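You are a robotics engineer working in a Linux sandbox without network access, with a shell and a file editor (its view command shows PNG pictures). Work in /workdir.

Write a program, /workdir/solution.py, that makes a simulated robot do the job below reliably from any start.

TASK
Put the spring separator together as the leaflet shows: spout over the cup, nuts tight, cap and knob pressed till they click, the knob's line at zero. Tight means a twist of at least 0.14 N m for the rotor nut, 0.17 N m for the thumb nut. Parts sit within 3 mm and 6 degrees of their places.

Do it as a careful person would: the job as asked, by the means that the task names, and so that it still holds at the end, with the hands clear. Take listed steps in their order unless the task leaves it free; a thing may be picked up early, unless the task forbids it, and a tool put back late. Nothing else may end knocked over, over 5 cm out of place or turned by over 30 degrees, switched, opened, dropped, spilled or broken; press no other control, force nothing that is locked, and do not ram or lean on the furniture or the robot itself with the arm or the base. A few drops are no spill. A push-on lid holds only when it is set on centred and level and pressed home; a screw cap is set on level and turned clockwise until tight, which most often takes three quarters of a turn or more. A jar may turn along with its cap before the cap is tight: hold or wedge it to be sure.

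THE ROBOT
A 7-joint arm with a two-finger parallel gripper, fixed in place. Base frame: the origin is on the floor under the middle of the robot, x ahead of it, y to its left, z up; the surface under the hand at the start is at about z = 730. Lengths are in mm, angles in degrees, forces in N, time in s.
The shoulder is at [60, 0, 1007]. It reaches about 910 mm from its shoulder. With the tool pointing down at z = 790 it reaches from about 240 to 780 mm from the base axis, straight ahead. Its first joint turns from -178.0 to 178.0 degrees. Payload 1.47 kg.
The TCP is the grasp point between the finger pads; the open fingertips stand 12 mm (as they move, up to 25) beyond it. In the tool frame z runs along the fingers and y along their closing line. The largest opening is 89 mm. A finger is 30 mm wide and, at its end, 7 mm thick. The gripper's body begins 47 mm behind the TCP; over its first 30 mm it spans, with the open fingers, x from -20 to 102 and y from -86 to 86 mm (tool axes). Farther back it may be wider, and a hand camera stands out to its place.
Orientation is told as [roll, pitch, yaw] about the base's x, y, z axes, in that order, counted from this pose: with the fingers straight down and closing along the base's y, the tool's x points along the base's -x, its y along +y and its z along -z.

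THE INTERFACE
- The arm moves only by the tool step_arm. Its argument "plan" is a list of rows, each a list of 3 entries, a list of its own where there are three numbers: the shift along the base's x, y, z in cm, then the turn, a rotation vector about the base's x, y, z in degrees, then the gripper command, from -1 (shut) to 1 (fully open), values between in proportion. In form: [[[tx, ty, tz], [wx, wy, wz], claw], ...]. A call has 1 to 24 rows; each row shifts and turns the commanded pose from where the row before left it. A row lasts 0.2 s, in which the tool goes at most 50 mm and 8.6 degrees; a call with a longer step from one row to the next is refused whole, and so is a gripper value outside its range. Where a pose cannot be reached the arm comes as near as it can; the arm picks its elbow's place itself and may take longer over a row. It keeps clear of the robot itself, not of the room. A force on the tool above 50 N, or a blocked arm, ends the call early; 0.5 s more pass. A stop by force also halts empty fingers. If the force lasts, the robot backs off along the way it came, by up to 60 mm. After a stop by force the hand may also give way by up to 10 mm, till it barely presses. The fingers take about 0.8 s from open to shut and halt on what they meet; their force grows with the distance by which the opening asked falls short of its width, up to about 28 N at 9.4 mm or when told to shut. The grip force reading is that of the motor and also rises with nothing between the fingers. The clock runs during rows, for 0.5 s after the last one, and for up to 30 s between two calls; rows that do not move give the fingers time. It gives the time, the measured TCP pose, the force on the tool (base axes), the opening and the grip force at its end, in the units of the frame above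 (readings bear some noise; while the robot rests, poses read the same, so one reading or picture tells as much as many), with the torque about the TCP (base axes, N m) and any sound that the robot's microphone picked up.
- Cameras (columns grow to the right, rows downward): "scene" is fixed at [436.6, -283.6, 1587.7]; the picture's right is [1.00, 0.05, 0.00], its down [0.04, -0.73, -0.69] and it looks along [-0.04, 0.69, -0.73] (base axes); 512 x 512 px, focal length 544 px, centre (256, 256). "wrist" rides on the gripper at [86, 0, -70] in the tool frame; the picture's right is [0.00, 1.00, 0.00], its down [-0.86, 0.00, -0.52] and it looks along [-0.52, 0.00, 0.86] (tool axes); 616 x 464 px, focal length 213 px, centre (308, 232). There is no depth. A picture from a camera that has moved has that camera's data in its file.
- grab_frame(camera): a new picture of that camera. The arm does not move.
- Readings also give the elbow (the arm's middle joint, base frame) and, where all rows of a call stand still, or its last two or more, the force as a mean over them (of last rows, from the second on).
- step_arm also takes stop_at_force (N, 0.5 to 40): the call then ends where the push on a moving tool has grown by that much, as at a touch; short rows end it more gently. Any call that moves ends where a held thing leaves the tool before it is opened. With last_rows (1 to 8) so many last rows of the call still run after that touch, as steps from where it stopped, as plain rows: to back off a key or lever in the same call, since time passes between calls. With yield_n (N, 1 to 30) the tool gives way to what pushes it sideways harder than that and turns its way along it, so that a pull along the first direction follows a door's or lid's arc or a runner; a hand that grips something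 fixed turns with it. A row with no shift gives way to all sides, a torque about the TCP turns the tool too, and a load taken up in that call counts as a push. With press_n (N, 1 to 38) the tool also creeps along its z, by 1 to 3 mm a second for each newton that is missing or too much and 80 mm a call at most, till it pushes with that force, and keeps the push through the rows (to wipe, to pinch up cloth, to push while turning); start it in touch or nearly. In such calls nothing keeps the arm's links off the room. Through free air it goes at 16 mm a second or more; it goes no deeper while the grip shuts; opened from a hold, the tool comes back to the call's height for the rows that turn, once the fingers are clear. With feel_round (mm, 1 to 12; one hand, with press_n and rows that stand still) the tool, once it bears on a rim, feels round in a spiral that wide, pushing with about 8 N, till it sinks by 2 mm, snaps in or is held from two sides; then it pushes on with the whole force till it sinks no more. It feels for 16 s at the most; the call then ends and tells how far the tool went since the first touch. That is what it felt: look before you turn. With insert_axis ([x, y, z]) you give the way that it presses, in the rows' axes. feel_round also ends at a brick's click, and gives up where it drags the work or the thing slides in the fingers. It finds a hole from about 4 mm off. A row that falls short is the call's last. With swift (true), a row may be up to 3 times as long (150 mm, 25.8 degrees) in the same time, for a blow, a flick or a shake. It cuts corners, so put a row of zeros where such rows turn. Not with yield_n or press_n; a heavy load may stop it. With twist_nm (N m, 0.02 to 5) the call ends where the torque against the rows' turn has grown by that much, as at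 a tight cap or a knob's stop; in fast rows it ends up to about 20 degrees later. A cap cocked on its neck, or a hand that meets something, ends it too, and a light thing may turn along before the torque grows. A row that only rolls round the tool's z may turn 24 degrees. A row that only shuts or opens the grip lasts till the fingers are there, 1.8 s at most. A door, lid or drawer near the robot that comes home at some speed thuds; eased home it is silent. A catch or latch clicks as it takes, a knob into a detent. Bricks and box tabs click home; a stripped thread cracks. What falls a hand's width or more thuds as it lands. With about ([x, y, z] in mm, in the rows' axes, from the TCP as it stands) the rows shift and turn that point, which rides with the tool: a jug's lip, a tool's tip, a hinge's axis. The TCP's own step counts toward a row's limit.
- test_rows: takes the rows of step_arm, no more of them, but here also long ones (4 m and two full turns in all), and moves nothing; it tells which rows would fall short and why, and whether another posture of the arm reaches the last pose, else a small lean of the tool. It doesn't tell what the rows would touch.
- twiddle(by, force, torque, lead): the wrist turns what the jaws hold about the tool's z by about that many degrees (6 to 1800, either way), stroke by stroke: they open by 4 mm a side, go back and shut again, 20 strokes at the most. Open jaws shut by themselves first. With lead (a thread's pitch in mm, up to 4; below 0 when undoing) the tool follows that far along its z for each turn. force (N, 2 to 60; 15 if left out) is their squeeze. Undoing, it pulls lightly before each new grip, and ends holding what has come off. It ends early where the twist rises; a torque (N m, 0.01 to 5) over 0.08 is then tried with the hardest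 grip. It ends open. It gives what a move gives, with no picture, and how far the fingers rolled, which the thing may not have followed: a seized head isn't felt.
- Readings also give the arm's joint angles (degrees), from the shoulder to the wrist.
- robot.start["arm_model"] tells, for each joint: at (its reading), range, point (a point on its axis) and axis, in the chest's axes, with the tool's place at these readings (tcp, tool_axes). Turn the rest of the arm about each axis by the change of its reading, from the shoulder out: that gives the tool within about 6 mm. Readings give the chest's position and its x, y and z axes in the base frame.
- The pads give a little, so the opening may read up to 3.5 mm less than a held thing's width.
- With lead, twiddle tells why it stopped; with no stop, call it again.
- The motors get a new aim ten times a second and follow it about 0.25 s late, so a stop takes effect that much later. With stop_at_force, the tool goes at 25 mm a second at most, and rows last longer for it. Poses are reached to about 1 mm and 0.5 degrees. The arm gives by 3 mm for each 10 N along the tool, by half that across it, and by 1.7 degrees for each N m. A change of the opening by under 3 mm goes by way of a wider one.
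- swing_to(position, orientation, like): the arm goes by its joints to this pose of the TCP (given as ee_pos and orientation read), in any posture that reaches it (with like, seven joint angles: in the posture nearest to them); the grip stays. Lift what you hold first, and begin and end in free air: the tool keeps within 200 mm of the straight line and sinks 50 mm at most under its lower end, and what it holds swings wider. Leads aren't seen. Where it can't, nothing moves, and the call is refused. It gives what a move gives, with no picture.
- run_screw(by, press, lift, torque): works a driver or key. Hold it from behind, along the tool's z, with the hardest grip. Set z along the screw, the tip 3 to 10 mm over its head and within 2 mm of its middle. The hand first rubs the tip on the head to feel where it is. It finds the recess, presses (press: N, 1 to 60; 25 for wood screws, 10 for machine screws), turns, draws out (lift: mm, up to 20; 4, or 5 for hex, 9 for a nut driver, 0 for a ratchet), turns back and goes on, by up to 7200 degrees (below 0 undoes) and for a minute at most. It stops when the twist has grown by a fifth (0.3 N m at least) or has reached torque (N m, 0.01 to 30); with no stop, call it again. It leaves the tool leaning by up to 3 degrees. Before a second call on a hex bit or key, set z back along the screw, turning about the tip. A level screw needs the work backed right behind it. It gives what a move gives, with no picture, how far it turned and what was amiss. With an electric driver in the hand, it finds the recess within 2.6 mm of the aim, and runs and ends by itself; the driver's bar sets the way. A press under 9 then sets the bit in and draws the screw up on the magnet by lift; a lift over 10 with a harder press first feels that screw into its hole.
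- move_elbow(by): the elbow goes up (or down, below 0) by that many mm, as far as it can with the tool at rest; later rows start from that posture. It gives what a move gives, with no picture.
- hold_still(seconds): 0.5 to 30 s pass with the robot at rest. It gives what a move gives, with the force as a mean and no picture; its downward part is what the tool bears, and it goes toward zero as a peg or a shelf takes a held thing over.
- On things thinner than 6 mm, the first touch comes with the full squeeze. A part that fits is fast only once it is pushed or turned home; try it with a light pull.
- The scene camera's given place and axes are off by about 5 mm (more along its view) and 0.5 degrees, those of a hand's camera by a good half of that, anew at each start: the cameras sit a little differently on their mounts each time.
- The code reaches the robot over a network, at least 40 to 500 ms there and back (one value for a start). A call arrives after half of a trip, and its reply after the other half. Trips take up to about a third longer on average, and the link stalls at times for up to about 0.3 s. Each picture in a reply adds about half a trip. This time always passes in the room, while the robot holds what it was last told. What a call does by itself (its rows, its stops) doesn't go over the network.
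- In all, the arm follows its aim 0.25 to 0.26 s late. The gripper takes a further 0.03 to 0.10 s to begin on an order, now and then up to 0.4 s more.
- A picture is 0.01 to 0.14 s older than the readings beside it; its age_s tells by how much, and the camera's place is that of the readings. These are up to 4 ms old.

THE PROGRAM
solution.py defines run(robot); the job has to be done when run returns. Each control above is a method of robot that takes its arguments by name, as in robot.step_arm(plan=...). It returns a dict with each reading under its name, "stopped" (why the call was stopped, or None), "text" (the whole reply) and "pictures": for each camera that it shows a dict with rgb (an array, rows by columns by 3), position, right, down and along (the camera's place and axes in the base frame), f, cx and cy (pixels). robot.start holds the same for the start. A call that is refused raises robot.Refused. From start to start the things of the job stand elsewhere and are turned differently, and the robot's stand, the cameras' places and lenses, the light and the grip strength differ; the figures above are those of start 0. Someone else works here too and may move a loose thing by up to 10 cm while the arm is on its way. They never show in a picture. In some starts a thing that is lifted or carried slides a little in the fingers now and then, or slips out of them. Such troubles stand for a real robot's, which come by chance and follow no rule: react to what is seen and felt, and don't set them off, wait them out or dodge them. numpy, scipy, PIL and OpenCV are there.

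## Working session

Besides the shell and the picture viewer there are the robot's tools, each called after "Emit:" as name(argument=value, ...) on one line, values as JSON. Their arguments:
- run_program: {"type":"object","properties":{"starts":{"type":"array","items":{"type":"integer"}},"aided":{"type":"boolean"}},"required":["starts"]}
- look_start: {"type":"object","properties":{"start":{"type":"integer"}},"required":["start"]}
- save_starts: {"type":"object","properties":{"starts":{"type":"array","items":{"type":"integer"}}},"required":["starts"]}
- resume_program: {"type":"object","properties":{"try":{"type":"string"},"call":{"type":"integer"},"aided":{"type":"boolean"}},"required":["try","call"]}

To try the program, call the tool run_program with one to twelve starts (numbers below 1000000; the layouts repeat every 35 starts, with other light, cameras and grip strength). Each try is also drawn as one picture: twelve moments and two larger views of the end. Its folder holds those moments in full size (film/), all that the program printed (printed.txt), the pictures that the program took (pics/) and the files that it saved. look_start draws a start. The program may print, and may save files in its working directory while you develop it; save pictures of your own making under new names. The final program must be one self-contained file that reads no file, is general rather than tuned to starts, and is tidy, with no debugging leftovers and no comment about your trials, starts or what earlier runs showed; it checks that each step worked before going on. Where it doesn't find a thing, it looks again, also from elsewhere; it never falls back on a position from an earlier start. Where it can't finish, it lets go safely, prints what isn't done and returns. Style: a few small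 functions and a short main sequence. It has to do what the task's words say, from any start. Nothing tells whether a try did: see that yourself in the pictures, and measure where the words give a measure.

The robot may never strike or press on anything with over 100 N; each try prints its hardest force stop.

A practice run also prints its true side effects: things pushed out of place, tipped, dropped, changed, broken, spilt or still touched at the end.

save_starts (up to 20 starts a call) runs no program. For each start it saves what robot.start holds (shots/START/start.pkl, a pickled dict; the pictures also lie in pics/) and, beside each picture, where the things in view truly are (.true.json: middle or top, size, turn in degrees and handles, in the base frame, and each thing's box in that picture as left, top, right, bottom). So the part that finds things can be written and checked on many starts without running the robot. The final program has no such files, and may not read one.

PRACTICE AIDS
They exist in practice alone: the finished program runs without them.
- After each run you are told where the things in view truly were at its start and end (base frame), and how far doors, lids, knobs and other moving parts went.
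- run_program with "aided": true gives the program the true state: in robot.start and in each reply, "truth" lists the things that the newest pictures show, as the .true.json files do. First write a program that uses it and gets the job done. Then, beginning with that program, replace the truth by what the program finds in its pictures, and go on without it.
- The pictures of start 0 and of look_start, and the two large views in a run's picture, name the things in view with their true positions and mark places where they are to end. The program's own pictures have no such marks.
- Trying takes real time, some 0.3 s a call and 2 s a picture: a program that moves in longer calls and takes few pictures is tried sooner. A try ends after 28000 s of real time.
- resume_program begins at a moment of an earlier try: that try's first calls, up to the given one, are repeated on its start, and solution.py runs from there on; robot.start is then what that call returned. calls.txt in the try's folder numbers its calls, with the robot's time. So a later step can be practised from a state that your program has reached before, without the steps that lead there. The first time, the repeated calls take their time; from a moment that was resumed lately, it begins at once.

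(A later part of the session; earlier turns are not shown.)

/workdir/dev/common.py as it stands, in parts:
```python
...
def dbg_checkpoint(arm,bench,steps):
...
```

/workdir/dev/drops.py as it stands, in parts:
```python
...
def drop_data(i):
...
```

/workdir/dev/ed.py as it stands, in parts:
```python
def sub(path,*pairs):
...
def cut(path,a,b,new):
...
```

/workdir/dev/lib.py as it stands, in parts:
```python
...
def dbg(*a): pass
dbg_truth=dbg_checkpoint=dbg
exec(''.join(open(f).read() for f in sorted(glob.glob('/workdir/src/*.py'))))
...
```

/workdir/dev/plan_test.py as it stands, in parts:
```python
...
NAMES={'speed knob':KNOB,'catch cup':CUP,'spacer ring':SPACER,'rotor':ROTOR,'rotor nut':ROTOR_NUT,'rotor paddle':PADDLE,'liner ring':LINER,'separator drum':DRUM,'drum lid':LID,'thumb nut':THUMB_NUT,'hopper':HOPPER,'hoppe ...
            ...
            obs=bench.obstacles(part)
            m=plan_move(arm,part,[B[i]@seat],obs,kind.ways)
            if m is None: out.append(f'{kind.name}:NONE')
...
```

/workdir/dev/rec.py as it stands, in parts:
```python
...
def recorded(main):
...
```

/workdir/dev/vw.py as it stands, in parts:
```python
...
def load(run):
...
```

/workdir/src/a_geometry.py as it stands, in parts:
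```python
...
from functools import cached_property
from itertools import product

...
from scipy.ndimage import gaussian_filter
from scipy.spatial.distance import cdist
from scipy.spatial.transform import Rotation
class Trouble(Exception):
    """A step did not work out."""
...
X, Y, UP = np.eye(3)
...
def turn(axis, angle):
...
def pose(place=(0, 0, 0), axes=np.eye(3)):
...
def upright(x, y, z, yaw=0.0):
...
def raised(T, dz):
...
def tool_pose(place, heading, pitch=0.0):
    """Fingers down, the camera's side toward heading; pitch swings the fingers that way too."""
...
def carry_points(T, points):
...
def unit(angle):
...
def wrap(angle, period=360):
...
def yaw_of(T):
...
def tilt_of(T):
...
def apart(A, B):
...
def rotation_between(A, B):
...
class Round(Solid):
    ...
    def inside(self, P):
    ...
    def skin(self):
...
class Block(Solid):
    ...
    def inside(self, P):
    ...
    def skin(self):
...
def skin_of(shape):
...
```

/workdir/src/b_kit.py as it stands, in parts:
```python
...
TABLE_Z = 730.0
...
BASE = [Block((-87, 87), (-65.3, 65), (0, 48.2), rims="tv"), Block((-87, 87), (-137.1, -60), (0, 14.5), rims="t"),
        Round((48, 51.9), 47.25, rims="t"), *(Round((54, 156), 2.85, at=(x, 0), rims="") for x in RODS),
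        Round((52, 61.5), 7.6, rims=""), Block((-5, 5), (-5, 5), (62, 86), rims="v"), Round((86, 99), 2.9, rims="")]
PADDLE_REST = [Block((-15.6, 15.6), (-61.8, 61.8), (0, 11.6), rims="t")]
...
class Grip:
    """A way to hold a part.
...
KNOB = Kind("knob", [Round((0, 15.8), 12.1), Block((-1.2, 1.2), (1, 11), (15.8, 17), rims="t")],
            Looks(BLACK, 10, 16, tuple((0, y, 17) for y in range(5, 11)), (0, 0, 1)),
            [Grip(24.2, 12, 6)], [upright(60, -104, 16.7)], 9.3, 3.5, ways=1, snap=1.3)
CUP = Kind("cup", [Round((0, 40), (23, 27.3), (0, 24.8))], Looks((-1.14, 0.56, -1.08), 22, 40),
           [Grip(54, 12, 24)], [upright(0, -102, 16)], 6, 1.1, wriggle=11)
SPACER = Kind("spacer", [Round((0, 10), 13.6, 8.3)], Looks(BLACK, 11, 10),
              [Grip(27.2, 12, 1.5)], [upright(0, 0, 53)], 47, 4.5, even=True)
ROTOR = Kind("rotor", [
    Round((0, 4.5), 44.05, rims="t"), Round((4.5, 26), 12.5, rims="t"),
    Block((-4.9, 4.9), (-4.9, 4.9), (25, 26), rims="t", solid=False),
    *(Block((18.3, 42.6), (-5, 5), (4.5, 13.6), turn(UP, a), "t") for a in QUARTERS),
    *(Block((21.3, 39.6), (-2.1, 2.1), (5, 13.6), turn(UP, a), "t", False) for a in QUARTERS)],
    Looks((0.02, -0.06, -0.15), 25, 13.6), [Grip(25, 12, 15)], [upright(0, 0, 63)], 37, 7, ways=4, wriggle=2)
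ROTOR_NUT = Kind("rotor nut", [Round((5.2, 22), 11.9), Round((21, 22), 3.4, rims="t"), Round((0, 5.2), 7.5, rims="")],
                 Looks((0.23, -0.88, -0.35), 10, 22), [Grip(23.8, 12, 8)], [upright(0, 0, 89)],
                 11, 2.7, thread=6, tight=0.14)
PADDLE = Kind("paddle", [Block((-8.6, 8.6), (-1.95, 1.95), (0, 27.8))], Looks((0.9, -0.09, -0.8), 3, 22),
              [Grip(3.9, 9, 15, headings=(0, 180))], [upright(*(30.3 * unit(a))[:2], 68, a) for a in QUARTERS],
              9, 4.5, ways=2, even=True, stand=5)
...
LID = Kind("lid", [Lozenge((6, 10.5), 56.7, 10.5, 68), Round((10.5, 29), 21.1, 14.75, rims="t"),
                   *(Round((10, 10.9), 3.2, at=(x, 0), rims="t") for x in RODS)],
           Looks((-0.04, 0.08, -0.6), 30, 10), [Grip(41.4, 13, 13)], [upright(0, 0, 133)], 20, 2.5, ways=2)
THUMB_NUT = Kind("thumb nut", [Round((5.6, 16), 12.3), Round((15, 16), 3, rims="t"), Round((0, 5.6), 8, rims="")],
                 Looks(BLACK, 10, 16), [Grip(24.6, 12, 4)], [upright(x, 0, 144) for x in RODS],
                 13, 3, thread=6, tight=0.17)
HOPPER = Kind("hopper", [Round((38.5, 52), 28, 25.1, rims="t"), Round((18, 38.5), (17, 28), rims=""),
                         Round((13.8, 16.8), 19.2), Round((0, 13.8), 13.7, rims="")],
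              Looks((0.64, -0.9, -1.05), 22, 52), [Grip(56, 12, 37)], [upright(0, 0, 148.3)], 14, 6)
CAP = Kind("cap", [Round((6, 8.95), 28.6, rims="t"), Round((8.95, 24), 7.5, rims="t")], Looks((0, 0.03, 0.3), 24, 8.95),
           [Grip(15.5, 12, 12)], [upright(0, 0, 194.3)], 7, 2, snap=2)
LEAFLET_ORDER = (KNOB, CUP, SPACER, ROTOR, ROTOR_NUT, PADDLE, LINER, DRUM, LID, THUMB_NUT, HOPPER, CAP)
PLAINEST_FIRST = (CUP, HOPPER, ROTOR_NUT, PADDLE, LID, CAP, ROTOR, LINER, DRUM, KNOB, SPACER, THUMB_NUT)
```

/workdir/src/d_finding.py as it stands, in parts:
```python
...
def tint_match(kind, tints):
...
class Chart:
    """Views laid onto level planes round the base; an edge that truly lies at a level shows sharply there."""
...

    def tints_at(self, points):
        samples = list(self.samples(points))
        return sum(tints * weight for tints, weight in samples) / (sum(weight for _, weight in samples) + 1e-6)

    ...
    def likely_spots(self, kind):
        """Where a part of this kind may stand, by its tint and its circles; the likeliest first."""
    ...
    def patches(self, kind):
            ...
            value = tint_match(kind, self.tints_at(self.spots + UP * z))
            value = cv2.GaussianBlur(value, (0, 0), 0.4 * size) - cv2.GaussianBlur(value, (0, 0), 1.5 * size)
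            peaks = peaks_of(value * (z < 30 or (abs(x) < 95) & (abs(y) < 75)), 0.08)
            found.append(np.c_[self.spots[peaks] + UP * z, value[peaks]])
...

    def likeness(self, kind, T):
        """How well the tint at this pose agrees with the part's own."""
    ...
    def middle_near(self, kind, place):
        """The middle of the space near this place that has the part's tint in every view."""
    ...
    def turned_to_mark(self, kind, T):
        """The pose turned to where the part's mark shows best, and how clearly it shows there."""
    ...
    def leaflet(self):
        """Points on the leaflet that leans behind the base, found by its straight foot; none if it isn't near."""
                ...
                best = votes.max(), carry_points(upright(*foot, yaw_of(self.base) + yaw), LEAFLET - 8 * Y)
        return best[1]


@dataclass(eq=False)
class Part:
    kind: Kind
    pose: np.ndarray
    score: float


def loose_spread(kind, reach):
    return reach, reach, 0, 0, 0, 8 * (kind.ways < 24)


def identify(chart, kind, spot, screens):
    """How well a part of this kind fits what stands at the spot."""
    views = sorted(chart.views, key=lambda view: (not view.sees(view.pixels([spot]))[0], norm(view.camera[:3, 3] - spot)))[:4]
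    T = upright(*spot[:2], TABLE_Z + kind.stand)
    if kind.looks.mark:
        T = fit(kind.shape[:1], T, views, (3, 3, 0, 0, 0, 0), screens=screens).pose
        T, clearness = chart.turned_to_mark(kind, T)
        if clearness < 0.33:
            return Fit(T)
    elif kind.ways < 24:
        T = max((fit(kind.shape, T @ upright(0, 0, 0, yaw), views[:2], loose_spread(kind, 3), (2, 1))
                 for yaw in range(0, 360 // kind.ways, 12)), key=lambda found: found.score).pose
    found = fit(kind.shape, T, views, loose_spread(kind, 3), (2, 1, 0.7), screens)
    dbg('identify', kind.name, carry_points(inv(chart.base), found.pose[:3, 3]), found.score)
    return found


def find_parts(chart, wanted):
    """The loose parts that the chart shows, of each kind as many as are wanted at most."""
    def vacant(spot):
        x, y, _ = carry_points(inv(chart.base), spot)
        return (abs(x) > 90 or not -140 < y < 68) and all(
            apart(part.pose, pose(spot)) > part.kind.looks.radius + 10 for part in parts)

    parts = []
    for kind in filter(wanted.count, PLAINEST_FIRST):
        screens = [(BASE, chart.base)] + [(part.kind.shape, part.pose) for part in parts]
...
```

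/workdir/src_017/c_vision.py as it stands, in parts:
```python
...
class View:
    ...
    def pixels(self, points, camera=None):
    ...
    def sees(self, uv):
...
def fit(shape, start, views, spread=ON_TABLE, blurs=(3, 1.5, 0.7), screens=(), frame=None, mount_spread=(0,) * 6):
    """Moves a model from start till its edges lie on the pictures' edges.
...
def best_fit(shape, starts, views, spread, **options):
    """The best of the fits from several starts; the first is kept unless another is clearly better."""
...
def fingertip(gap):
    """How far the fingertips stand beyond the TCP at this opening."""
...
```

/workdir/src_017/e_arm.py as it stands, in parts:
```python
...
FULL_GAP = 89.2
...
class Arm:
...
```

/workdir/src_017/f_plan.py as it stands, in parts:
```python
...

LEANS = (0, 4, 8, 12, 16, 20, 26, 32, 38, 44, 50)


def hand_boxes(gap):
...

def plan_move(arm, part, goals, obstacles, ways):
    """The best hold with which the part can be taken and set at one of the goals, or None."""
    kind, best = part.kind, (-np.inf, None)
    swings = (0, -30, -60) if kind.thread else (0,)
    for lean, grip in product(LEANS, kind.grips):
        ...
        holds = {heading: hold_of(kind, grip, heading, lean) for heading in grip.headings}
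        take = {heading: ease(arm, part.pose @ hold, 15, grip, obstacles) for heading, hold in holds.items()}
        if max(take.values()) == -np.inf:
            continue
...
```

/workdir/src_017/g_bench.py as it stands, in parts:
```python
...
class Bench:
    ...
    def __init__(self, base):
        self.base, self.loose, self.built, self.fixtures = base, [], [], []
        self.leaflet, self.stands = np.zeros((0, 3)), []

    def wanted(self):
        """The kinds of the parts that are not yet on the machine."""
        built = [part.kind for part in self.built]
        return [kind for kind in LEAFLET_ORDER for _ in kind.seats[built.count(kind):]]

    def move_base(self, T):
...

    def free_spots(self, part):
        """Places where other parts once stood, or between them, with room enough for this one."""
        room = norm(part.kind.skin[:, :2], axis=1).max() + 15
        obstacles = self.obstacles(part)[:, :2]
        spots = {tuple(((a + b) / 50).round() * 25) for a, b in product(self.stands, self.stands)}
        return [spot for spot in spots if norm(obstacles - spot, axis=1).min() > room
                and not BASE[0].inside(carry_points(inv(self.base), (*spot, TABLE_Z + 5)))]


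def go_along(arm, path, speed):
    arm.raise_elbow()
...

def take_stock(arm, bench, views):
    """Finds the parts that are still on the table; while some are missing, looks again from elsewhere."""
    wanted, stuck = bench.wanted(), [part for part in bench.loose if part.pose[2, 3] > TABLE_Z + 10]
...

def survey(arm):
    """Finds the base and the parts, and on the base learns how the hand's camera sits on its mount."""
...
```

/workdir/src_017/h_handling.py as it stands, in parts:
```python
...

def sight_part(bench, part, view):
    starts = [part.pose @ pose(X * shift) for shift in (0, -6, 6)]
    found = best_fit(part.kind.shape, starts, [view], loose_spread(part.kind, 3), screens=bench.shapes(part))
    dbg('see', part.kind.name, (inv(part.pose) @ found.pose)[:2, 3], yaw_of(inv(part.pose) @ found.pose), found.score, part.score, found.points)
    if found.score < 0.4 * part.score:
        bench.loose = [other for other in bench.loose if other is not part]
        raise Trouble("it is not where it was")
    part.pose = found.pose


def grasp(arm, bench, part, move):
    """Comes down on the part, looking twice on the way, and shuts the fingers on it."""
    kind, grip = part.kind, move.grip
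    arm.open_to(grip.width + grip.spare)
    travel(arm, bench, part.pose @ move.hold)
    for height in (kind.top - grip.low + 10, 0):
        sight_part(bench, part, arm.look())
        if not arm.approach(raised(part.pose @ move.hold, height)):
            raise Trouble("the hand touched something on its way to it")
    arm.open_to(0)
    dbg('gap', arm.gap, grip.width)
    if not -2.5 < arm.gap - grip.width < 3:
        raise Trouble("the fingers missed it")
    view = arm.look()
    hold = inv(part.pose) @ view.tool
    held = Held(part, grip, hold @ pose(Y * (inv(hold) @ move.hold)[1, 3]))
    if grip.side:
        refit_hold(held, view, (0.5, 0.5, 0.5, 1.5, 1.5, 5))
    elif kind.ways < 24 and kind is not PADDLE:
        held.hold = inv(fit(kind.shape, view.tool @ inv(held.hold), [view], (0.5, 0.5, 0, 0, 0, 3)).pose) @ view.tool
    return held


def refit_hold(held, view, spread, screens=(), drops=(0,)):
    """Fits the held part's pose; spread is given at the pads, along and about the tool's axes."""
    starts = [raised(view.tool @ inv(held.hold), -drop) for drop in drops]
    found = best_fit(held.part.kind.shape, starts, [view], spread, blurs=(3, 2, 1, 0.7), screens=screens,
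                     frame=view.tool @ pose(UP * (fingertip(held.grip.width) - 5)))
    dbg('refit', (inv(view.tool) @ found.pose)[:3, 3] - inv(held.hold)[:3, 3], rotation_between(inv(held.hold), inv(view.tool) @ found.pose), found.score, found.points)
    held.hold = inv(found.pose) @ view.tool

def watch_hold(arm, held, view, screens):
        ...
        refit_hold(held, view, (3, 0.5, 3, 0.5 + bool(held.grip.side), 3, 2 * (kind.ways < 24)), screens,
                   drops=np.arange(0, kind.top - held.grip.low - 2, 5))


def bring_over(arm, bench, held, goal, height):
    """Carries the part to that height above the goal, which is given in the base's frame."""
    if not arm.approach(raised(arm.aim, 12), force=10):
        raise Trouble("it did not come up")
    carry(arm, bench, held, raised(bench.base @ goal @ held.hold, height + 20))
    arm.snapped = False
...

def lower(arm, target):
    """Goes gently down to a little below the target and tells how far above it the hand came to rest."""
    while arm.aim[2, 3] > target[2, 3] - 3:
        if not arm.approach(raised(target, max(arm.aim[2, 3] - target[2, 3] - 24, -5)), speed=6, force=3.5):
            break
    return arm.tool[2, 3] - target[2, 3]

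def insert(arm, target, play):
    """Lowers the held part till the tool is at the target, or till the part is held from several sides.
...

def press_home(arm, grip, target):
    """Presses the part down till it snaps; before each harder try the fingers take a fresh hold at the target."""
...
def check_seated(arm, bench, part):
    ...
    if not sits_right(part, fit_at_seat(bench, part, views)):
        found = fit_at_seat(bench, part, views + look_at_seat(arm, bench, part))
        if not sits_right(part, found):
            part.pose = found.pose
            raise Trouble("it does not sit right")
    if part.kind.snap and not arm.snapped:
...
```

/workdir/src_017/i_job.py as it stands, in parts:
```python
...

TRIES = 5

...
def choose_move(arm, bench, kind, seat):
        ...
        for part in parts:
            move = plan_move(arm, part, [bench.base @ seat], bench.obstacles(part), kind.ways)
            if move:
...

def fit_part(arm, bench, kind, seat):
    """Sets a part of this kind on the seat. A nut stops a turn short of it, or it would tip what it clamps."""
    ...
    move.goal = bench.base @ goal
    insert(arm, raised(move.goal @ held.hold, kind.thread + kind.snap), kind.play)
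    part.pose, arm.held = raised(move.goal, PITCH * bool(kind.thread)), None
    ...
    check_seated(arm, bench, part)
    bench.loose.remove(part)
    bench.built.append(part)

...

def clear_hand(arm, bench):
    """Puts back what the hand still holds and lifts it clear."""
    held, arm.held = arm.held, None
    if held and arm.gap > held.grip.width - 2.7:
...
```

```bash
cd /workdir; cat > dev/t2.py <<'E'
from ed import *
sub('d_finding.py',
'''cv2.GaussianBlur(value, (0, 0), 0.4 * size) - cv2.GaussianBlur(value, (0, 0), 1.5 * size)''',
'''cv2.GaussianBlur(value, (0, 0), 0.4 * size) - 1.8 * cv2.GaussianBlur(value, (0, 0), 1.5 * size)''',
'(abs(y) < 75)), 0.08)','(abs(y) < 75)), 0.03)',
'''def identify(chart, kind, spot, screens):
    """How well a part of this kind fits what stands at the spot."""
    views = sorted(chart.views, key=lambda view: (not view.sees(view.pixels([spot]))[0], norm(view.camera[:3, 3] - spot)))[:4]
    T = upright(*spot[:2], TABLE_Z + kind.stand)
''','''def identify(chart, kind, spot, screens):
    """How well a part of this kind fits what stands at the spot."""
    views, T = chart.views_near(spot), upright(*spot[:2], TABLE_Z + kind.stand)
''',
'''    def tints_at(self, points):
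''','''    def views_near(self, spot):
        return sorted(self.views, key=lambda view: (not view.sees(view.pixels([spot]))[0], norm(view.camera[:3, 3] - spot)))[:4]

    def tints_at(self, points):
''',
'''    score: float


def loose_spread''','''    score: float

    @property
    def middle(self):
        return carry_points(self.pose, self.kind.middle)

    @property
    def foot(self):
        return carry_points(self.pose, self.kind.skin)[:, 2].min()

    @property
    def tilt(self):
        return np.degrees(np.arccos(np.clip(self.pose[2, 2], -1, 1)))


def loose_spread''')
cut('d_finding.py','def find_parts(',None,'''def find_parts(chart, wanted, known=()):
    """The parts besides the known ones that stand on the table, of each kind as many as are wanted at most."""
    def vacant(spot):
        x, y, _ = carry_points(inv(chart.base), spot)
        return (abs(x) > 90 or not -140 < y < 68) and all(
            apart(part.pose, pose(spot)) > part.kind.looks.radius + 10 for part in [*known, *parts])

    parts = []
    for kind in filter(wanted.count, PLAINEST_FIRST):
        screens = [(BASE, chart.base)] + [(part.kind.shape, part.pose) for part in [*known, *parts]]
        fits = [identify(chart, kind, spot, screens) for spot in filter(vacant, chart.likely_spots(kind))]
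        for found in sorted(fits, key=lambda found: -found.score):
            lacking = sum(part.kind is kind for part in parts) < wanted.count(kind)
            if lacking and found.score > 0.15 and vacant(found.pose[:3, 3]):
                parts.append(Part(kind, found.pose, found.score))
    return parts


def still_there(chart, part, screens):
    kind = part.kind
    found = fit(kind.shape, part.pose, chart.views_near(part.middle), loose_spread(kind, 1.5), (2, 1, 0.7), screens)
    dbg('there', kind.name, apart(found.pose, part.pose), found.score, part.score, chart.likeness(kind, part.pose))
    return apart(found.pose, part.pose) < 3 and found.score > 0.15 and chart.likeness(kind, part.pose) > 0.1


def lies(kind):
    """Turns from which a fit finds any way in which the part may have come to rest."""
    spins = (0,) if kind.ways == 24 or kind.looks.mark else range(0, 360 // kind.ways, 15)
    found = [turn(UP, spin) for spin in spins]
    if kind.topples:
        found += [turn(X, 180)] + [turn(UP, heading) @ turn(X, tilt) @ turn(UP, spin) for heading, tilt, spin
                                   in product(range(0, 360, 30), (55, 90), spins[::6])]
    return found


def right_way_up(chart, part):
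    """Settles which end is the part's top and where its mark is, as far as its outline leaves that open."""
    kind = part.kind
    flipped = part.pose @ pose(2 * kind.middle, turn(X, 180))
    if kind.even and part.tilt > 120:
        part.pose = flipped
    if kind.looks.mark:
        choices = [chart.turned_to_mark(kind, T) for T in (part.pose, flipped)[:1 + kind.topples]]
        T, clearness = max(choices, key=lambda choice: choice[1])
        dbg('mark', [c[1] for c in choices])
        part.pose = T if clearness > 0.33 else min(choices, key=lambda choice: choice[0][2, 2])[0]


def recognise(chart, kind, guess, screens):
    """The part as it stands or lies at about the guessed pose; its score tells whether it is there at all."""
    def fitted(T, blurs, spread=(4, 4, 3, 10, 10, 10)):
        found = fit(kind.shape, T, chart.views, spread, blurs, screens, frame=pose(carry_points(T, kind.middle)))
        part = Part(kind, found.pose, found.score)
        part.score *= part.foot > TABLE_Z - 2.5 and found.points > 25
        return part

    middle = carry_points(guess, kind.middle)
    if kind.topples:
        middle = chart.middle_near(kind, middle)
    starts = [pose(middle, axes) @ pose(-kind.middle) for axes in lies(kind)]
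    starts = [raised(T, max(0, TABLE_Z - Part(kind, T, 0).foot)) for T in [guess, *starts]]
    rough = sorted((fitted(T, (5, 3, 1.5)) for T in starts), key=lambda part: -part.score)
    part = max((fitted(part.pose, (2, 1, 0.7)) for part in rough[:6]), key=lambda part: part.score)
    right_way_up(chart, part)
    if part.tilt < 8 and part.foot < TABLE_Z + 2:
        part = fitted(upright(*part.pose[:2, 3], TABLE_Z, yaw_of(part.pose)), (2, 1, 0.7), (2, 2, 0, 0, 0, 3))
    dbg('RECOGNISED', kind.name, part.middle, part.tilt, part.foot - TABLE_Z, part.score, chart.likeness(kind, part.pose))
    return part


''')

sub('f_plan.py',
'''def plan_move(arm, part, goals, obstacles, ways):
    """The best hold with which the part can be taken and set at one of the goals, or None."""
    kind, best = part.kind, (-np.inf, None)
''','''def plan_move(arm, bench, part, goals, ways):
    """The best hold with which the part can be taken and set at one of the goals, or None."""
    kind, obstacles, best = part.kind, bench.obstacles(part), (-np.inf, None)
''',
'''        take = {heading: ease(arm, part.pose @ hold, 15, grip, obstacles) for heading, hold in holds.items()}
''','''        take = {heading: ease(arm, part.pose @ hold, 15, grip, obstacles) - 10 * bench.misses_near(part.pose @ hold)
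                for heading, hold in holds.items()}
''',
'''    return best[1]
''','''    return best[1]


def turning_move(arm, part, heading, pitch, swing, site):
    """The move that takes a fallen part and sets it down at the site, its top swung up by that much toward site's x.

    The fingers go as deep as the table lets them at both ends of the move.
    """
    kind = part.kind
    tool = arm.within_reach(tool_pose(part.middle, heading, pitch))
    body = carry_points(part.pose, skin_of(kind.shape[:1]))
    width = np.ptp(body @ tool[:3, 1])
    tool[:3, 3] = body.mean(0) + (10 - fingertip(width)) * tool[:3, 2]
    ahead = wrap(heading - yaw_of(part.pose @ pose(axes=turn(Y, -90))))
    spin = yaw_of(site) - heading + 180 * (abs(ahead) > 90 and abs(part.tilt - 90) < 60)
    axes = turn(unit(yaw_of(site) - 90), swing) @ turn(UP, spin) @ part.pose[:3, :3]
    goal = pose(site[:3, 3], axes) @ pose(-kind.middle)
    goal = raised(goal, TABLE_Z - Part(kind, goal, 0).foot)
    hold = inv(part.pose) @ tool
    for T, floor in ((part.pose, part.foot), (goal, TABLE_Z)) * 2:
        corners = carry_points(T @ hold, [(x, 0, fingertip(width)) for x in (-15, 15)])
        hold = inv(T) @ raised(T @ hold, max(0, floor + 0.3 - corners[:, 2].min()))
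    return Move(Grip(width, 12, 0), hold, goal)


def plan_turn(arm, bench, part):
    """The move that swings a fallen part toward upright or, failing that, lays it where the hand can do so."""
    obstacles, top = bench.obstacles(part), part.pose[:3, 2]
    heading = np.degrees(np.arctan2(top[1], top[0]))
    headings = [heading] if part.tilt < 155 else [arm.bearing(part.middle) + twist for twist in (0, 60, -60, 120, -120)]
    takes = [(heading, LOW_PITCH, min(part.tilt, 90)) for heading in headings if part.foot < TABLE_Z + 2]
    takes += [(heading + back, 0, 0) for heading in headings for back in (0, 180)]
    spots = sorted(bench.free_spots(part), key=lambda spot: norm(spot - part.middle[:2]))
    sites = (upright(*spot, TABLE_Z, arm.bearing(np.r_[spot, 0]) + twist) for spot in spots for twist in (0, 50, -50, 100, -100))
    wide = Grip(2 * part.kind.radius, 12, 0)
    sites = list(islice((site for site in sites if all(
        roomy(arm, tool_pose(site[:3, 3] + 25 * UP, yaw_of(site), pitch), wide, obstacles, 20)
        for pitch in (LOW_PITCH, 0, LOW_PITCH + 90))), 12))
    for take, site in product(takes, sites):
        move = turning_move(arm, part, *take, site)
        if (move.grip.width + move.grip.spare < FULL_GAP and not bench.misses_near(part.pose @ move.hold) > (take[2] == 0)
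                and roomy(arm, raised(part.pose @ move.hold, 0 if take[2] else 6), move.grip, obstacles, 1 if take[2] else -5)
                and roomy(arm, move.goal @ move.hold, move.grip, obstacles, 8)):
            return move
    raise Trouble("it lies where the hand cannot turn it over")


def roomy(arm, tool, grip, obstacles, room):
    return arm.reaches(tool, 0) and clearance(tool, grip.width + grip.spare, obstacles) > room
''',
'LEANS = (0, 4, 8, 12, 16, 20, 26, 32, 38, 44, 50)\n','LEANS = (0, 4, 8, 12, 16, 20, 26, 32, 38, 44, 50)\nLOW_PITCH = -32\n')
sub('a_geometry.py','from itertools import product','from itertools import islice, product')

sub('g_bench.py',
'''        self.leaflet, self.stands = np.zeros((0, 3)), []

    def wanted(self):
        """The kinds of the parts that are not yet on the machine."""
        built = [part.kind for part in self.built]
        return [kind for kind in LEAFLET_ORDER for _ in kind.seats[built.count(kind):]]
''','''        self.leaflet, self.stands, self.misses = np.zeros((0, 3)), [], []

    def missing(self):
        """The kinds of the parts whose place is not known."""
        known = [part.kind for part in self.built + self.loose]
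        return [kind for kind in LEAFLET_ORDER for _ in kind.seats[known.count(kind):]]

    def strike_off(self, part):
        self.loose = [other for other in self.loose if other is not part]

    def misses_near(self, tool):
        """How often a grasp from about this pose has failed."""
        return sum(apart(tool, T) < 25 and norm(rotation_between(tool, T)) < 25 for T in self.misses)
''',
'room = norm(part.kind.skin[:, :2], axis=1).max() + 15','room = part.kind.radius + 15')
cut('g_bench.py','def take_stock(','def survey(','''def look_closely(arm, bench, kind, place):
    """Views of a place from three sides, from as low as the things round it allow."""
    views, obstacles = [], bench.obstacles()
    for twist in (110, 0, -110):
        T = arm.pointing_at(place, 45 + max(kind.top, 2 * kind.radius) / 2, twist)
        while clearance(T, arm.gap, obstacles) < 12:
            T = raised(T, 8)
        travel(arm, bench, T)
        arm.follow([arm.within_reach(raised(T, min(25, arm.aim[2, 3] - T[2, 3])))], speed=100)
        arm.approach(T)
        views.append(arm.look())
    return views


def examine(arm, bench, kind, guess):
    """Looks closely at a guessed pose and tells whether a part of this kind was found there."""
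    chart = Chart(look_closely(arm, bench, kind, carry_points(guess, kind.middle)), bench.base)
    dbg('EXAMINE', kind.name.replace(' ', '_'), arm.robot.n, guess.ravel())
    part = recognise(chart, kind, guess, bench.shapes())
    dbg_lie(arm, part)
    if part.score < 0.25 or chart.likeness(kind, part.pose) < 0.1 or any(
            other.kind.topples and norm(other.middle - part.middle) < 8 for other in bench.loose + bench.built):
        return False
    bench.loose.append(part)
    return True


def guesses(chart, bench, kind, last_place):
    """Where a missing part may be, the likeliest first: on its seat, standing elsewhere, or fallen."""
    known = bench.loose + bench.built
    found = [T for T in (bench.base @ seat for seat in kind.seats) if apart(T, pose(last_place)) < 30 + kind.radius
             and all(part.kind is not kind or apart(part.pose, T) > 5 for part in bench.built)]
    found = sorted(found, key=lambda T: apart(T, pose(last_place)))[:1]
    found += [part.pose for part in find_parts(chart, [kind], known)]
    patches = chart.patches(kind)
    patches = patches[np.argsort(norm(patches[:, :2] - last_place[:2], axis=1) / 400 - np.log(patches[:, 3]))]
    alike = [part for part in known if tint_match(kind, part.kind.looks.tint) > 0.3]
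    for T in map(pose, patches[:, :3] - kind.middle):
        if all(apart(T, other) > 22 for other in found) and all(apart(T, part.pose) > part.kind.radius + 4 for part in alike):
            found.append(T)
    return found[:4]


def take_stock(arm, bench, views, last_place):
    """Strikes off the parts that are no longer where they were and searches for the missing ones."""
    chart = Chart(views, bench.base)
    bench.loose = [part for part in bench.loose if still_there(chart, part, bench.shapes(part))]
    for twist in (70, None):
        for kind in bench.missing():
            any(examine(arm, bench, kind, guess) for guess in guesses(chart, bench, kind, last_place))
        if twist is None or not bench.missing():
            break
        chart = Chart(look_round(arm, bench, twist) + look_round(arm, bench, -twist), bench.base)


def lay_out(arm, bench, views):
    """Finds the things on the table; while some are missing, looks again from elsewhere."""
    for twist in (70, -70, None):
        chart = Chart(views, bench.base)
        found = find_parts(chart, bench.missing())
        if len(found) == len(bench.missing()) or twist is None:
            break
        views = views + look_round(arm, bench, twist)
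    bench.loose, bench.leaflet, bench.stands = found, chart.leaflet(), [part.pose[:2, 3] for part in found]
    paddles = [part.pose for part in found if part.kind is PADDLE]
    if len(paddles) == len(PADDLE.seats):
        bench.fixtures = [(PADDLE_REST, upright(*np.mean(paddles, 0)[:2, 3], TABLE_Z, yaw_of(paddles[0])))]


''')
sub('g_bench.py','    take_stock(arm, bench, views)\n    return bench','    lay_out(arm, bench, views)\n    return bench')

cut('h_handling.py','def sight_part(','def refit_hold(','''def sight_part(bench, part, view):
    spread = (1.5, 1.5, 0, 0, 0, 3) if part.kind is PADDLE else loose_spread(part.kind, 3)
    found = fit(part.kind.shape, part.pose, [view], spread, screens=bench.shapes(part))
    dbg('see', part.kind.name, (inv(part.pose) @ found.pose)[:2, 3], yaw_of(inv(part.pose) @ found.pose), found.score, part.score, found.points)
    if found.score < 0.4 * part.score:
        raise Trouble("it is not where it was")
    part.pose = found.pose


def shut_on(arm, bench, grip):
    arm.open_to(0)
    dbg('gap', arm.gap, grip.width)
    if not -2.5 < arm.gap - grip.width < 3:
        bench.misses.append(arm.tool)
        raise Trouble("the fingers missed it")


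def grasp(arm, bench, part, move):
    """Comes down on the part, looking twice on the way, and shuts the fingers on it."""
    kind, grip = part.kind, move.grip
    bench.strike_off(part)
    arm.open_to(grip.width + grip.spare)
    travel(arm, bench, raised(part.pose @ move.hold, kind.top + 20))
    for height in (kind.top - grip.low + 10, 0):
        sight_part(bench, part, arm.look())
        target = raised(part.pose @ move.hold, height)
        if not arm.approach(target) and arm.tool[2, 3] > target[2, 3] + 2:
            bench.misses.append(arm.tool)
            raise Trouble("the hand touched something on its way to it")
    shut_on(arm, bench, grip)
    view = arm.look()
    hold = inv(part.pose) @ view.tool
    held = Held(part, grip, hold @ pose(Y * (inv(hold) @ move.hold)[1, 3]))
    if grip.side:
        refit_hold(held, view, (0.5, 0.5, 0.5, 1.5, 1.5, 5))
    follow_turn(held, view)
    return held


def follow_turn(held, view, screens=()):
    """Follows a part that has turned about its own axis between the pads."""
    if held.part.kind in (KNOB, ROTOR, LID):
        starts = [view.tool @ inv(held.hold) @ upright(0, 0, 0, angle) for angle in (0, -5, 5, -10, 10)]
        found = best_fit(held.part.kind.shape, starts, [view], (0.5, 0.5, 0, 0, 0, 3), screens=screens)
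        dbg('turned', yaw_of(inv(starts[0]) @ found.pose), found.score)
        held.hold = inv(found.pose) @ view.tool


''')
sub('h_handling.py',
'''                   drops=np.arange(0, kind.top - held.grip.low - 2, 5))
''','''                   drops=np.arange(0, kind.top - held.grip.low - 2, 5))
    follow_turn(held, view, screens)
''',
'''def bring_over(arm, bench, held, goal, height):
    """Carries the part to that height above the goal, which is given in the base's frame."""
    if not arm.approach(raised(arm.aim, 12), force=10):
        raise Trouble("it did not come up")
''','''def lift(arm):
    if not arm.approach(raised(arm.aim, 12), force=10):
        raise Trouble("it did not come up")


def bring_over(arm, bench, held, goal, height):
    """Carries the part to that height above the goal, which is given in the base's frame."""
    lift(arm)
''')
cut('h_handling.py','def insert(','def press_home(','''def insert(arm, held, goal, play):
    """Lowers the held part till it is at the goal, or till it is held from several sides.

    Where the part bears on a rim, it hops round and wriggles till it goes in.
    """
    aim, rim, knocks, across = goal, np.inf, 0, turn(UP, yaw_of(goal @ held.hold))
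    while knocks < 3:
        height = lower(arm, aim @ held.hold)
        dbg('lowered', height, (inv(goal @ held.hold) @ arm.tool)[:2, 3])
        if height < play:
            return
        if height < rim - 1.5:
            rim, middle, hops, knocks = height, aim, zip(HOPS, cycle((1, -1, 0))), 0
        hop, way = next(hops, (None, 0))
        if hop is None:
            raise Trouble("it does not go in")
        aim = pose(across @ hop) @ middle @ upright(0, 0, 0, way * held.part.kind.wriggle)
        arm.follow([raised(arm.aim, 1.5), raised(aim @ held.hold, height + 1.5)], speed=10)
        knocks += norm(arm.reading["contact_force"][:2]) > 3.5


''')
sub('a_geometry.py','from itertools import islice','from itertools import cycle, islice')
sub('h_handling.py','''        found = fit_at_seat(bench, part, views + look_at_seat(arm, bench, part))
        if not sits_right(part, found):
            part.pose = found.pose
            raise''','''        if not sits_right(part, fit_at_seat(bench, part, views + look_at_seat(arm, bench, part))):
            raise''')

cut('i_job.py','TRIES = 5','def fit_part(','''TRIES = 6


def set_down(arm, bench, held, spot):
    """Stands the held part at a pose on the table."""
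    bring_over(arm, bench, held, inv(bench.base) @ spot, held.part.kind.stand + 4)
    arm.held = None
    insert(arm, held, spot, play=3)
    let_go(arm, held.grip)
    bench.loose.append(Part(held.part.kind, spot, held.part.score))


def bring_nearer(arm, bench, part):
    """Moves a part that no one hold can take to its seat to where the hand has more choice."""
    spots = sorted(bench.free_spots(part),
                   key=lambda spot: abs(norm(spot - arm.shoulder[:2]) - 520) + 0.2 * norm(spot - part.pose[:2, 3]))
    move = plan_move(arm, bench, part, [upright(*spot, TABLE_Z) for spot in spots[:3]], ways=24)
    if move is None:
        bench.strike_off(part)
        raise Trouble("it is out of the hand's reach")
    arm.held = grasp(arm, bench, part, move)
    set_down(arm, bench, arm.held, move.goal)


def turn_over(arm, bench, part):
    """Brings a fallen part one move nearer to standing upright, and looks how it has come to rest."""
    bench.strike_off(part)
    move = plan_turn(arm, bench, part)
    tool = part.pose @ move.hold
    dbg('PLAN turn', part.kind.name, part.tilt, Part(part.kind, move.goal, 0).tilt, tilt_of(tool), tilt_of(move.goal @ move.hold), arm.twist(tool), arm.twist(move.goal @ move.hold), move.grip.width, move.goal[:3, 3])
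    arm.open_to(move.grip.width + move.grip.spare)
    travel(arm, bench, raised(tool, 60))
    arm.approach(raised(tool, 14))
    dbg('touch', lower(arm, tool, deeper=1))
    arm.follow([raised(arm.aim, 0.6)], speed=10)
    shut_on(arm, bench, move.grip)
    held = Held(part, move.grip, inv(part.pose) @ arm.tool)
    lift(arm)
    carry(arm, bench, held, raised(move.goal @ held.hold, 20))
    dbg('touch', lower(arm, move.goal @ held.hold))
    let_go(arm, move.grip)
    if not examine(arm, bench, part.kind, move.goal):
        raise Trouble("it is not where it was set down")


def choose_move(arm, bench, kind, seat):
    """A loose part of this kind and the move that takes it to the seat; the part is stood up or brought nearer first."""
    for _ in range(TRIES):
        parts = sorted((part for part in bench.loose if part.kind is kind), key=lambda part: apart(part.pose, bench.base @ seat) > 4)
        fallen = [part for part in parts if part.tilt > 30]
        if not parts:
            raise Trouble("it is nowhere to be seen")
        if fallen:
            turn_over(arm, bench, fallen[0])
            continue
        for part in parts:
            move = plan_move(arm, bench, part, [bench.base @ seat], kind.ways)
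            if move:
                dbg('PLAN', kind.name, tilt_of(move.hold), move.grip.side, yaw_of(move.hold), arm.twist(part.pose @ move.hold), arm.twist(move.goal @ move.hold))
                return part, move
        bring_nearer(arm, bench, parts[0])
    raise Trouble("no hold takes it to its seat")


''')
sub('i_job.py',
'    insert(arm, raised(move.goal @ held.hold, kind.thread + kind.snap), kind.play)','    insert(arm, held, raised(move.goal, kind.thread + kind.snap), kind.play)',
'    bench.loose.remove(part)\n','',
'plan_move(arm, part, [bench.base @ seat], bench.obstacles(part), kind.ways)','plan_move(arm, bench, part, [bench.base @ seat], kind.ways)',
'''                clear_hand(arm, bench)
                take_stock(arm, bench, [find_base(arm, bench)] + look_round(arm, bench))
''','''                last_place = arm.tool[:3, 3]
                clear_hand(arm, bench)
                take_stock(arm, bench, [find_base(arm, bench)] + look_round(arm, bench), last_place)
''')
sub('h_handling.py','''def lower(arm, target):
    """Goes gently down to a little below the target and tells how far above it the hand came to rest."""
    while arm.aim[2, 3] > target[2, 3] - 3:
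        if not arm.approach(raised(target, max(arm.aim[2, 3] - target[2, 3] - 24, -5)), speed=6, force=3.5):
''','''def lower(arm, target, deeper=5):
    """Goes gently down till it touches, or to that much below the target; tells how far above it the hand came to rest."""
    while arm.aim[2, 3] > target[2, 3] - deeper + 2:
        if not arm.approach(raised(target, max(arm.aim[2, 3] - target[2, 3] - 24, -deeper)), speed=6, force=3.5):
''')
E
dev/py t2.py; cat >> dev/common.py <<'E'
def dbg_lie(arm,part):
    c=[t for t in (arm.robot.truth or []) if NAMES.get(t['name']) is part.kind]
    if c:
        t=min(c,key=lambda t:norm(t['centre']-part.middle))
        dbg('   TRUTH-lie',np.array(t['centre'])-part.middle,'tilt',t['tilt'],round(part.tilt),'yaw',t['yaw'],round(yaw_of(part.pose)))
E
sed -i 's/dbg_truth=dbg_checkpoint=dbg/dbg_truth=dbg_checkpoint=dbg_lie=dbg/' dev/lib.py; sed -i 's/plan_move(arm,part,\[B\[i\]@seat\],obs,kind.ways)/plan_move(arm,bench,part,[B[i]@seat],kind.ways)/' dev/plan_test.py; (dev/py plan_test.py $(seq 0 17) > /tmp/p1 2>&1 &  dev/py plan_test.py $(seq 18 34) > /tmp/p2 2>&1; wait); cat /tmp/p1 /tmp/p2 | grep -o "^[0-9]* \|drum:[^ ]*\|[a-z ]*:NONE\|Error.*" | tr '\n' ' '
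```

```text
0  drum:16 1  2  drum:26 3  4  drum:16 5  drum:26 6  7  8  drum:26 9  drum:32 10  11   drum:NONE 12  drum:26 13  drum:12 14  15  drum:16 16  drum:12 17  18  19  20  21  drum:16 22  drum:20 23  drum:12 24   hopper:NONE 25  drum:38 26  drum:26 27  drum:20/s2 28  29  drum:16 30  drum:38 31  drum:26 32  drum:12 33  drum:38/s1 34  
```

```bash
cd /workdir; cat > dev/t2.py <<'E'
from ed import *
cut('f_plan.py','def turning_move(',None,'''def roomy(arm, tool, grip, obstacles, room):
    return arm.reaches(tool, 0) and clearance(tool, grip.width + grip.spare, obstacles) > room


def turning_move(arm, part, site, facing, askew, swing):
    """The move that sets a fallen part down at the site, its top led from facing to the site's x and swung up from there.

    The hand stands askew of the part's axis; the fingers go as deep as the table lets them at both ends of the move.
    """
    kind = part.kind
    tool = arm.within_reach(tool_pose(part.middle, facing + askew, LOW_PITCH * bool(swing)))
    skin, body = (carry_points(inv(tool) @ part.pose, P) for P in (kind.skin, skin_of(kind.shape[:1])))
    width, tip = np.ptp(skin[:, 1]), fingertip(np.ptp(skin[:, 1]))
    hold = inv(part.pose) @ tool @ pose((body[:, 0].mean(), skin[:, 1].min() + width / 2, body[:, 2].mean() + 10 - tip))
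    axes = turn(unit(yaw_of(site) - 90), swing) @ turn(UP, yaw_of(site) - facing) @ part.pose[:3, :3]
    goal = pose(site[:3, 3], axes) @ pose(-kind.middle)
    goal = raised(goal, TABLE_Z - Part(kind, goal, 0).foot)
    for T, floor in ((part.pose, part.foot), (goal, TABLE_Z)):
        corners = carry_points(T @ hold, [(-15, 0, tip), (15, 0, tip)])
        hold = inv(T) @ raised(T @ hold, max(0, floor + 0.3 - corners[:, 2].min()))
    return Move(Grip(width, 12, 0), hold, goal)


def turning_sites(arm, bench, part, obstacles):
    """Free places and headings at which the hand can swing a part up from the table; the nearest first."""
    grip = Grip(2 * part.kind.radius, 12, 0)
    for spot in sorted(bench.free_spots(part), key=lambda spot: norm(spot - part.middle[:2])):
        place = np.r_[spot, TABLE_Z + 25]
        for heading in arm.bearing(place) + np.array([0, 50, -50, 100, -100]):
            if all(roomy(arm, tool_pose(place, heading, LOW_PITCH + swing), grip, obstacles, 20) for swing in (0, 45, 90)):
                yield upright(*spot, TABLE_Z, heading)


def plan_turn(arm, bench, part):
    """The move that swings a fallen part toward upright or, failing that, lays it where the hand can do so."""
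    obstacles, top = bench.obstacles(part), part.pose[:3, 2]
    facings = [np.degrees(np.arctan2(top[1], top[0]))]
    if part.tilt > 155:
        facings = arm.bearing(part.middle) + np.array([0, 60, -60, 120, -120])
    ways = [(facing, 0, min(part.tilt, 90)) for facing in facings if part.foot < TABLE_Z + 2]
    ways += [(facing, askew, 0) for askew in (0, 180, 90, -90) for facing in facings]
    for (facing, askew, swing), site in product(ways, islice(turning_sites(arm, bench, part, obstacles), 12)):
        move = turning_move(arm, part, site, facing, askew, swing)
        take, put = part.pose @ move.hold, move.goal @ move.hold
        if (move.grip.width + move.grip.spare < FULL_GAP and not bench.misses_near(take)
                and roomy(arm, take if swing else raised(take, 12), move.grip, obstacles, 1)
                and roomy(arm, put, move.grip, obstacles, 8)):
            return move
    raise Trouble("it lies where the hand cannot turn it over")
''')
sub('d_finding.py','if kind.even and part.tilt > 120:','if kind.even and part.tilt > 95:')
E
dev/py t2.py; cat > dev/up.py <<'E'
def topple(robot,arm,bench,part,rng):
    move=plan_move(arm,bench,part,[part.pose],24)
    if not move: return
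    held=grasp(arm,bench,part,move)
    sites=list(islice(turning_sites(arm,bench,Part(part.kind,bench.base@upright(rng.uniform(-250,150),-150,0),0),bench.obstacles()),6))
    site=sites[rng.integers(len(sites))]
    lift(arm)
    T=arm.within_reach(tool_pose(site[:3,3]+UP*(rng.choice([40,55,75])+part.kind.radius),yaw_of(site)+rng.uniform(-60,60),rng.choice([-35,50,62])))
    carry(arm,bench,held,T); arm.follow([T],speed=100)
    arm.open_to(arm.gap+14); arm.step([STILL]*3)
    return arm.tool[:3,3]
def main(robot):
    arm=Arm(robot); bench=survey(arm); dbg_checkpoint(arm,bench,list(leaflet_steps()))
    rng=np.random.default_rng(int(abs(bench.base[:2,3]).sum()*1000))
    for kind in [PADDLE]+[KINDS[k] for k in rng.permutation(len(KINDS))[:COUNT]]:
        try:
            dbg('TOPPLE',kind.name); place=topple(robot,arm,bench,[p for p in bench.loose if p.kind is kind][0],rng)
        except (Trouble,IndexError) as e:
            dbg('TOPPLE FAILED',e); place=arm.tool[:3,3]
        if place is None: continue
        for tries in range(3):
            try:
                clear_hand(arm,bench); take_stock(arm,bench,[find_base(arm,bench)]+look_round(arm,bench),place)
                if kind in bench.missing(): raise Trouble('not found')
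                for _ in range(5):
                    fallen=[p for p in bench.loose if p.kind is kind and p.tilt>30]
                    if not fallen: break
                    turn_over(arm,bench,fallen[0])
                dbg('RESULT',kind.name,'fallen' if fallen else 'up',arm.reading['time_s']); break
            except Trouble as e:
                dbg('TROUBLE',e); place=arm.tool[:3,3]
        if bench.missing(): break
    clear_hand(arm,bench); look_at(arm,bench,(0,-60,120))
KINDS=(PADDLE,THUMB_NUT,ROTOR_NUT,KNOB,SPACER,CUP,HOPPER,CAP); COUNT=3
run=recorded(main)
E
cat > dev/t3.py <<'E'
from drops import *
s0=pickle.load(open('/workdir/shots/14/start.pkl','rb')); arm=Arm(NS(start=s0))
s,rnd,close,T=drop_data(14); bench=Bench(s['base']); bench.stands=s['stands']; bench.leaflet=s['leaflet']
bench.loose=[Part(LEAFLET_ORDER[k],P,d) for k,P,d in s['loose']]; bench.fixtures=[(PADDLE_REST,P) for P in s['fix']]
rng=np.random.default_rng(0)
for kind,tilt,spin in ((PADDLE,90,0),(PADDLE,90,90),(THUMB_NUT,90,0),(THUMB_NUT,180,0),(KNOB,90,0),(ROTOR_NUT,90,0),(CUP,86,0),(HOPPER,70,0),(CAP,180,0),(SPACER,90,0)):
  for _ in range(2):
    spots=bench.free_spots(Part(kind,np.eye(4),0)); sp=spots[rng.integers(len(spots))]
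    P=pose((*sp,0),turn(UP,rng.uniform(0,360))@turn(X,tilt)@turn(UP,spin))@pose(-kind.middle); p=Part(kind,P,1); p.pose=raised(P,730-p.foot)
    t0=time.time()
    try:
        m=plan_turn(arm,bench,p); a,b=p.pose@m.hold,m.goal@m.hold; tip=fingertip(m.grip.width)
        print(kind.name,tilt,'->',round(Part(kind,m.goal,0).tilt),'pitch',round(tilt_of(a)),round(tilt_of(b)),'twist',round(arm.twist(a)),round(arm.twist(b)),'w',round(m.grip.width,1),'corners',carry_points(m.hold,[(-15,0,tip),(15,0,tip)]).round(1).tolist(),round(apart(p.pose,m.goal)),round(time.time()-t0,1))
    except Trouble as e: print(kind.name,e,round(time.time()-t0,1))
t0=time.time(); name,vs=[c for c in close if c[0]=='thumb nut'][0]
for t in T:
    if t['tilt']>10:
        k=NAMES[t['name']]; c=np.array(t['centre']); vs=min((vs for n,vs in close),key=lambda vs:norm(carry_points(vs[0].tool,UP*120)[:2]-c[:2]))
        t0=time.time(); p=recognise(Chart(vs,bench.base),k,pose(c-k.middle+(3,-2,5)),[]); print(k.name,t['tilt'],p.tilt,p.middle-c,p.score,time.time()-t0)
E
dev/py t3.py
```

```text
paddle it lies where the hand cannot turn it over 0.3
paddle it lies where the hand cannot turn it over 0.3
paddle it lies where the hand cannot turn it over 0.3
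paddle it lies where the hand cannot turn it over 0.3
thumb nut it lies where the hand cannot turn it over 0.2
thumb nut it lies where the hand cannot turn it over 0.2
thumb nut it lies where the hand cannot turn it over 0.2
thumb nut it lies where the hand cannot turn it over 0.2
knob it lies where the hand cannot turn it over 0.3
knob it lies where the hand cannot turn it over 0.3
rotor nut it lies where the hand cannot turn it over 0.3
rotor nut it lies where the hand cannot turn it over 0.3
cup it lies where the hand cannot turn it over 0.1
cup it lies where the hand cannot turn it over 0.1
hopper it lies where the hand cannot turn it over 0.1
hopper it lies where the hand cannot turn it over 0.1
cap it lies where the hand cannot turn it over 0.1
cap it lies where the hand cannot turn it over 0.1
spacer it lies where the hand cannot turn it over 0.2
spacer it lies where the hand cannot turn it over 0.2
paddle 90 89.31531116855774 [-0.19702894  1.07347354 -0.77967795] 0.7022455732610919 1.171323299407959
paddle 58 56.23233203301279 [ 0.19403008 -1.68615358 -0.29285048] 0.5044827549535486 1.1537244319915771
thumb nut 90 89.28415141602304 [0.02412171 0.55347122 0.70817371] 0.6035088209893652 0.9494729042053223
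```

```bash
cd /workdir; cat > dev/t4.py <<'E'
from drops import *
s0=pickle.load(open('/workdir/shots/14/start.pkl','rb')); arm=Arm(NS(start=s0))
s,rnd,close,T=drop_data(14); bench=Bench(s['base']); bench.stands=s['stands']; bench.leaflet=s['leaflet']
bench.loose=[Part(LEAFLET_ORDER[k],P,d) for k,P,d in s['loose']]; bench.fixtures=[(PADDLE_REST,P) for P in s['fix']]
p=Part(PADDLE,bench.base,0); obs=bench.obstacles(); sp=bench.free_spots(p); print(len(sp),arm.shoulder)
for spot in sp[::6]:
    place=np.r_[spot,755]
    print(np.round(carry_points(inv(bench.base),place)[:2]),round(norm(place[:2]-arm.shoulder[:2])),[[(round(arm.slack(T)),round(clearance(T,30,obs))) for T in [tool_pose(place,arm.bearing(place)+tw,-32+sw) for sw in (0,45,90)]] for tw in (0,100)])
E
dev/py t4.py
```

```text
41 [5.9900e+01 1.0000e-01 1.0071e+03]
[-271.  -57.] 676 [[(-94, -15), (102, 9), (184, -6)], [(57, -5), (37, 10), (-30, -43)]]
[  47. -234.] 354 [[(229, 2), (423, 17), (456, 17)], [(367, 17), (357, 29), (261, 1)]]
[-218. -181.] 550 [[(33, -14), (227, 19), (296, 7)], [(180, 3), (162, 12), (87, -25)]]
[224. -22.] 543 [[(40, -8), (235, 17), (302, -12)], [(187, -1), (169, 14), (94, 10)]]
[ 313. -181.] 405 [[(178, 12), (372, 10), (407, -14)], [(319, 5), (307, 4), (218, -14)]]
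[118. -92.] 474 [[(108, -10), (303, -4), (357, -7)], [(254, -3), (238, -1), (156, -5)]]
[ -76. -216.] 430 [[(153, 1), (347, 8), (390, 5)], [(296, 2), (282, 13), (196, -3)]]
```

```bash
cd /workdir; cat > dev/t2.py <<'E'
from ed import *
cut('g_bench.py','    def free_spots(','def go_along(','''    def free_spots(self, part):
        """Places on the table, among those where the parts first stood, with room enough for this one."""
        spots = np.mgrid[-1000:1000:25, -1000:1000:25].reshape(2, -1).T
        spots = spots[Delaunay(self.stands).find_simplex(spots) >= 0]
        room = cdist(spots, self.obstacles(part)[:, :2]).min(1)
        on_table = carry_points(inv(self.base), np.c_[spots, np.full(len(spots), TABLE_Z + 5)])
        return spots[(room > part.kind.radius + 15) & ~BASE[0].inside(on_table) & ~BASE[1].inside(on_table)]


''')
sub('a_geometry.py','from scipy.spatial.distance','from scipy.spatial import Delaunay\nfrom scipy.spatial.distance')
sub('f_plan.py','np.array([0, 50, -50, 100, -100]):','np.array(sorted(range(-125, 126, 25), key=abs)):',
'grip, obstacles, 20) for swing in (0, 45, 90)','grip, obstacles, 9) for swing in (0, 90)',
'obstacles), 12)):','obstacles), 20)):',
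'roomy(arm, put, move.grip, obstacles, 8)','roomy(arm, put, move.grip, obstacles, 5)')
E
dev/py t2.py; dev/py t3.py | head -20
```

```text
paddle 90 -> 90 pitch 0 0 twist -40 0 w 17.2 corners [[0.0, -1.7, -1.1], [0.0, -1.7, 28.9]] 182 1.2
paddle 90 -> 90 pitch 0 0 twist -125 0 w 17.2 corners [[-0.0, -1.7, -1.1], [-0.0, -1.7, 28.9]] 172 1.3
paddle 90 -> 90 pitch 0 0 twist 116 50 w 3.9 corners [[-8.3, -0.0, -1.1], [-8.3, -0.0, 28.9]] 197 1.5
paddle 90 -> 0 pitch 32 58 twist 147 52 w 3.9 corners [[7.6, -0.0, 0.3], [-8.3, -0.0, 25.7]] 145 1.5
thumb nut 90 -> 90 pitch 0 0 twist 143 0 w 24.5 corners [[-0.0, -10.0, -4.2], [-0.0, -10.0, 25.8]] 48 1.1
thumb nut 90 -> 90 pitch 0 0 twist 75 0 w 24.5 corners [[-0.0, -10.0, -4.2], [-0.0, -10.0, 25.8]] 30 1.0
thumb nut 180 -> 90 pitch 32 58 twist -59 0 w 24.6 corners [[-6.4, 10.2, -0.2], [7.1, -11.4, 15.7]] 180 0.8
thumb nut 180 -> 90 pitch 32 58 twist -119 0 w 24.6 corners [[-2.7, -11.7, -0.2], [3.0, 13.1, 15.7]] 197 0.9
knob 90 -> 90 pitch 0 0 twist 30 -130 w 24.1 corners [[-0.0, -10.0, 22.9], [-0.0, -10.0, -7.1]] 245 0.9
knob 90 -> 0 pitch 32 58 twist 127 0 w 24.1 corners [[-0.0, 4.1, 0.3], [-0.0, -11.8, 25.7]] 160 0.8
rotor nut 90 -> 90 pitch 0 0 twist -3 -130 w 23.7 corners [[-0.0, -10.0, 28.6], [-0.0, -10.0, -1.4]] 307 0.8
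rotor nut 90 -> 90 pitch 0 0 twist 110 140 w 22.0 corners [[-15.0, -10.0, 11.0], [15.0, -10.0, 11.0]] 225 0.8
cup it lies where the hand cannot turn it over 0.2
cup it lies where the hand cannot turn it over 0.2
hopper it lies where the hand cannot turn it over 0.2
hopper it lies where the hand cannot turn it over 0.2
cap it lies where the hand cannot turn it over 0.2
cap it lies where the hand cannot turn it over 0.2
spacer 90 -> 90 pitch 0 0 twist 113 0 w 27.1 corners [[-0.0, -10.0, -10.0], [-0.0, -10.0, 20.0]] 231 0.8
spacer 90 -> 0 pitch 32 58 twist 108 52 w 27.1 corners [[-0.0, 2.6, 0.3], [-0.0, -13.3, 25.7]] 386 0.8
```

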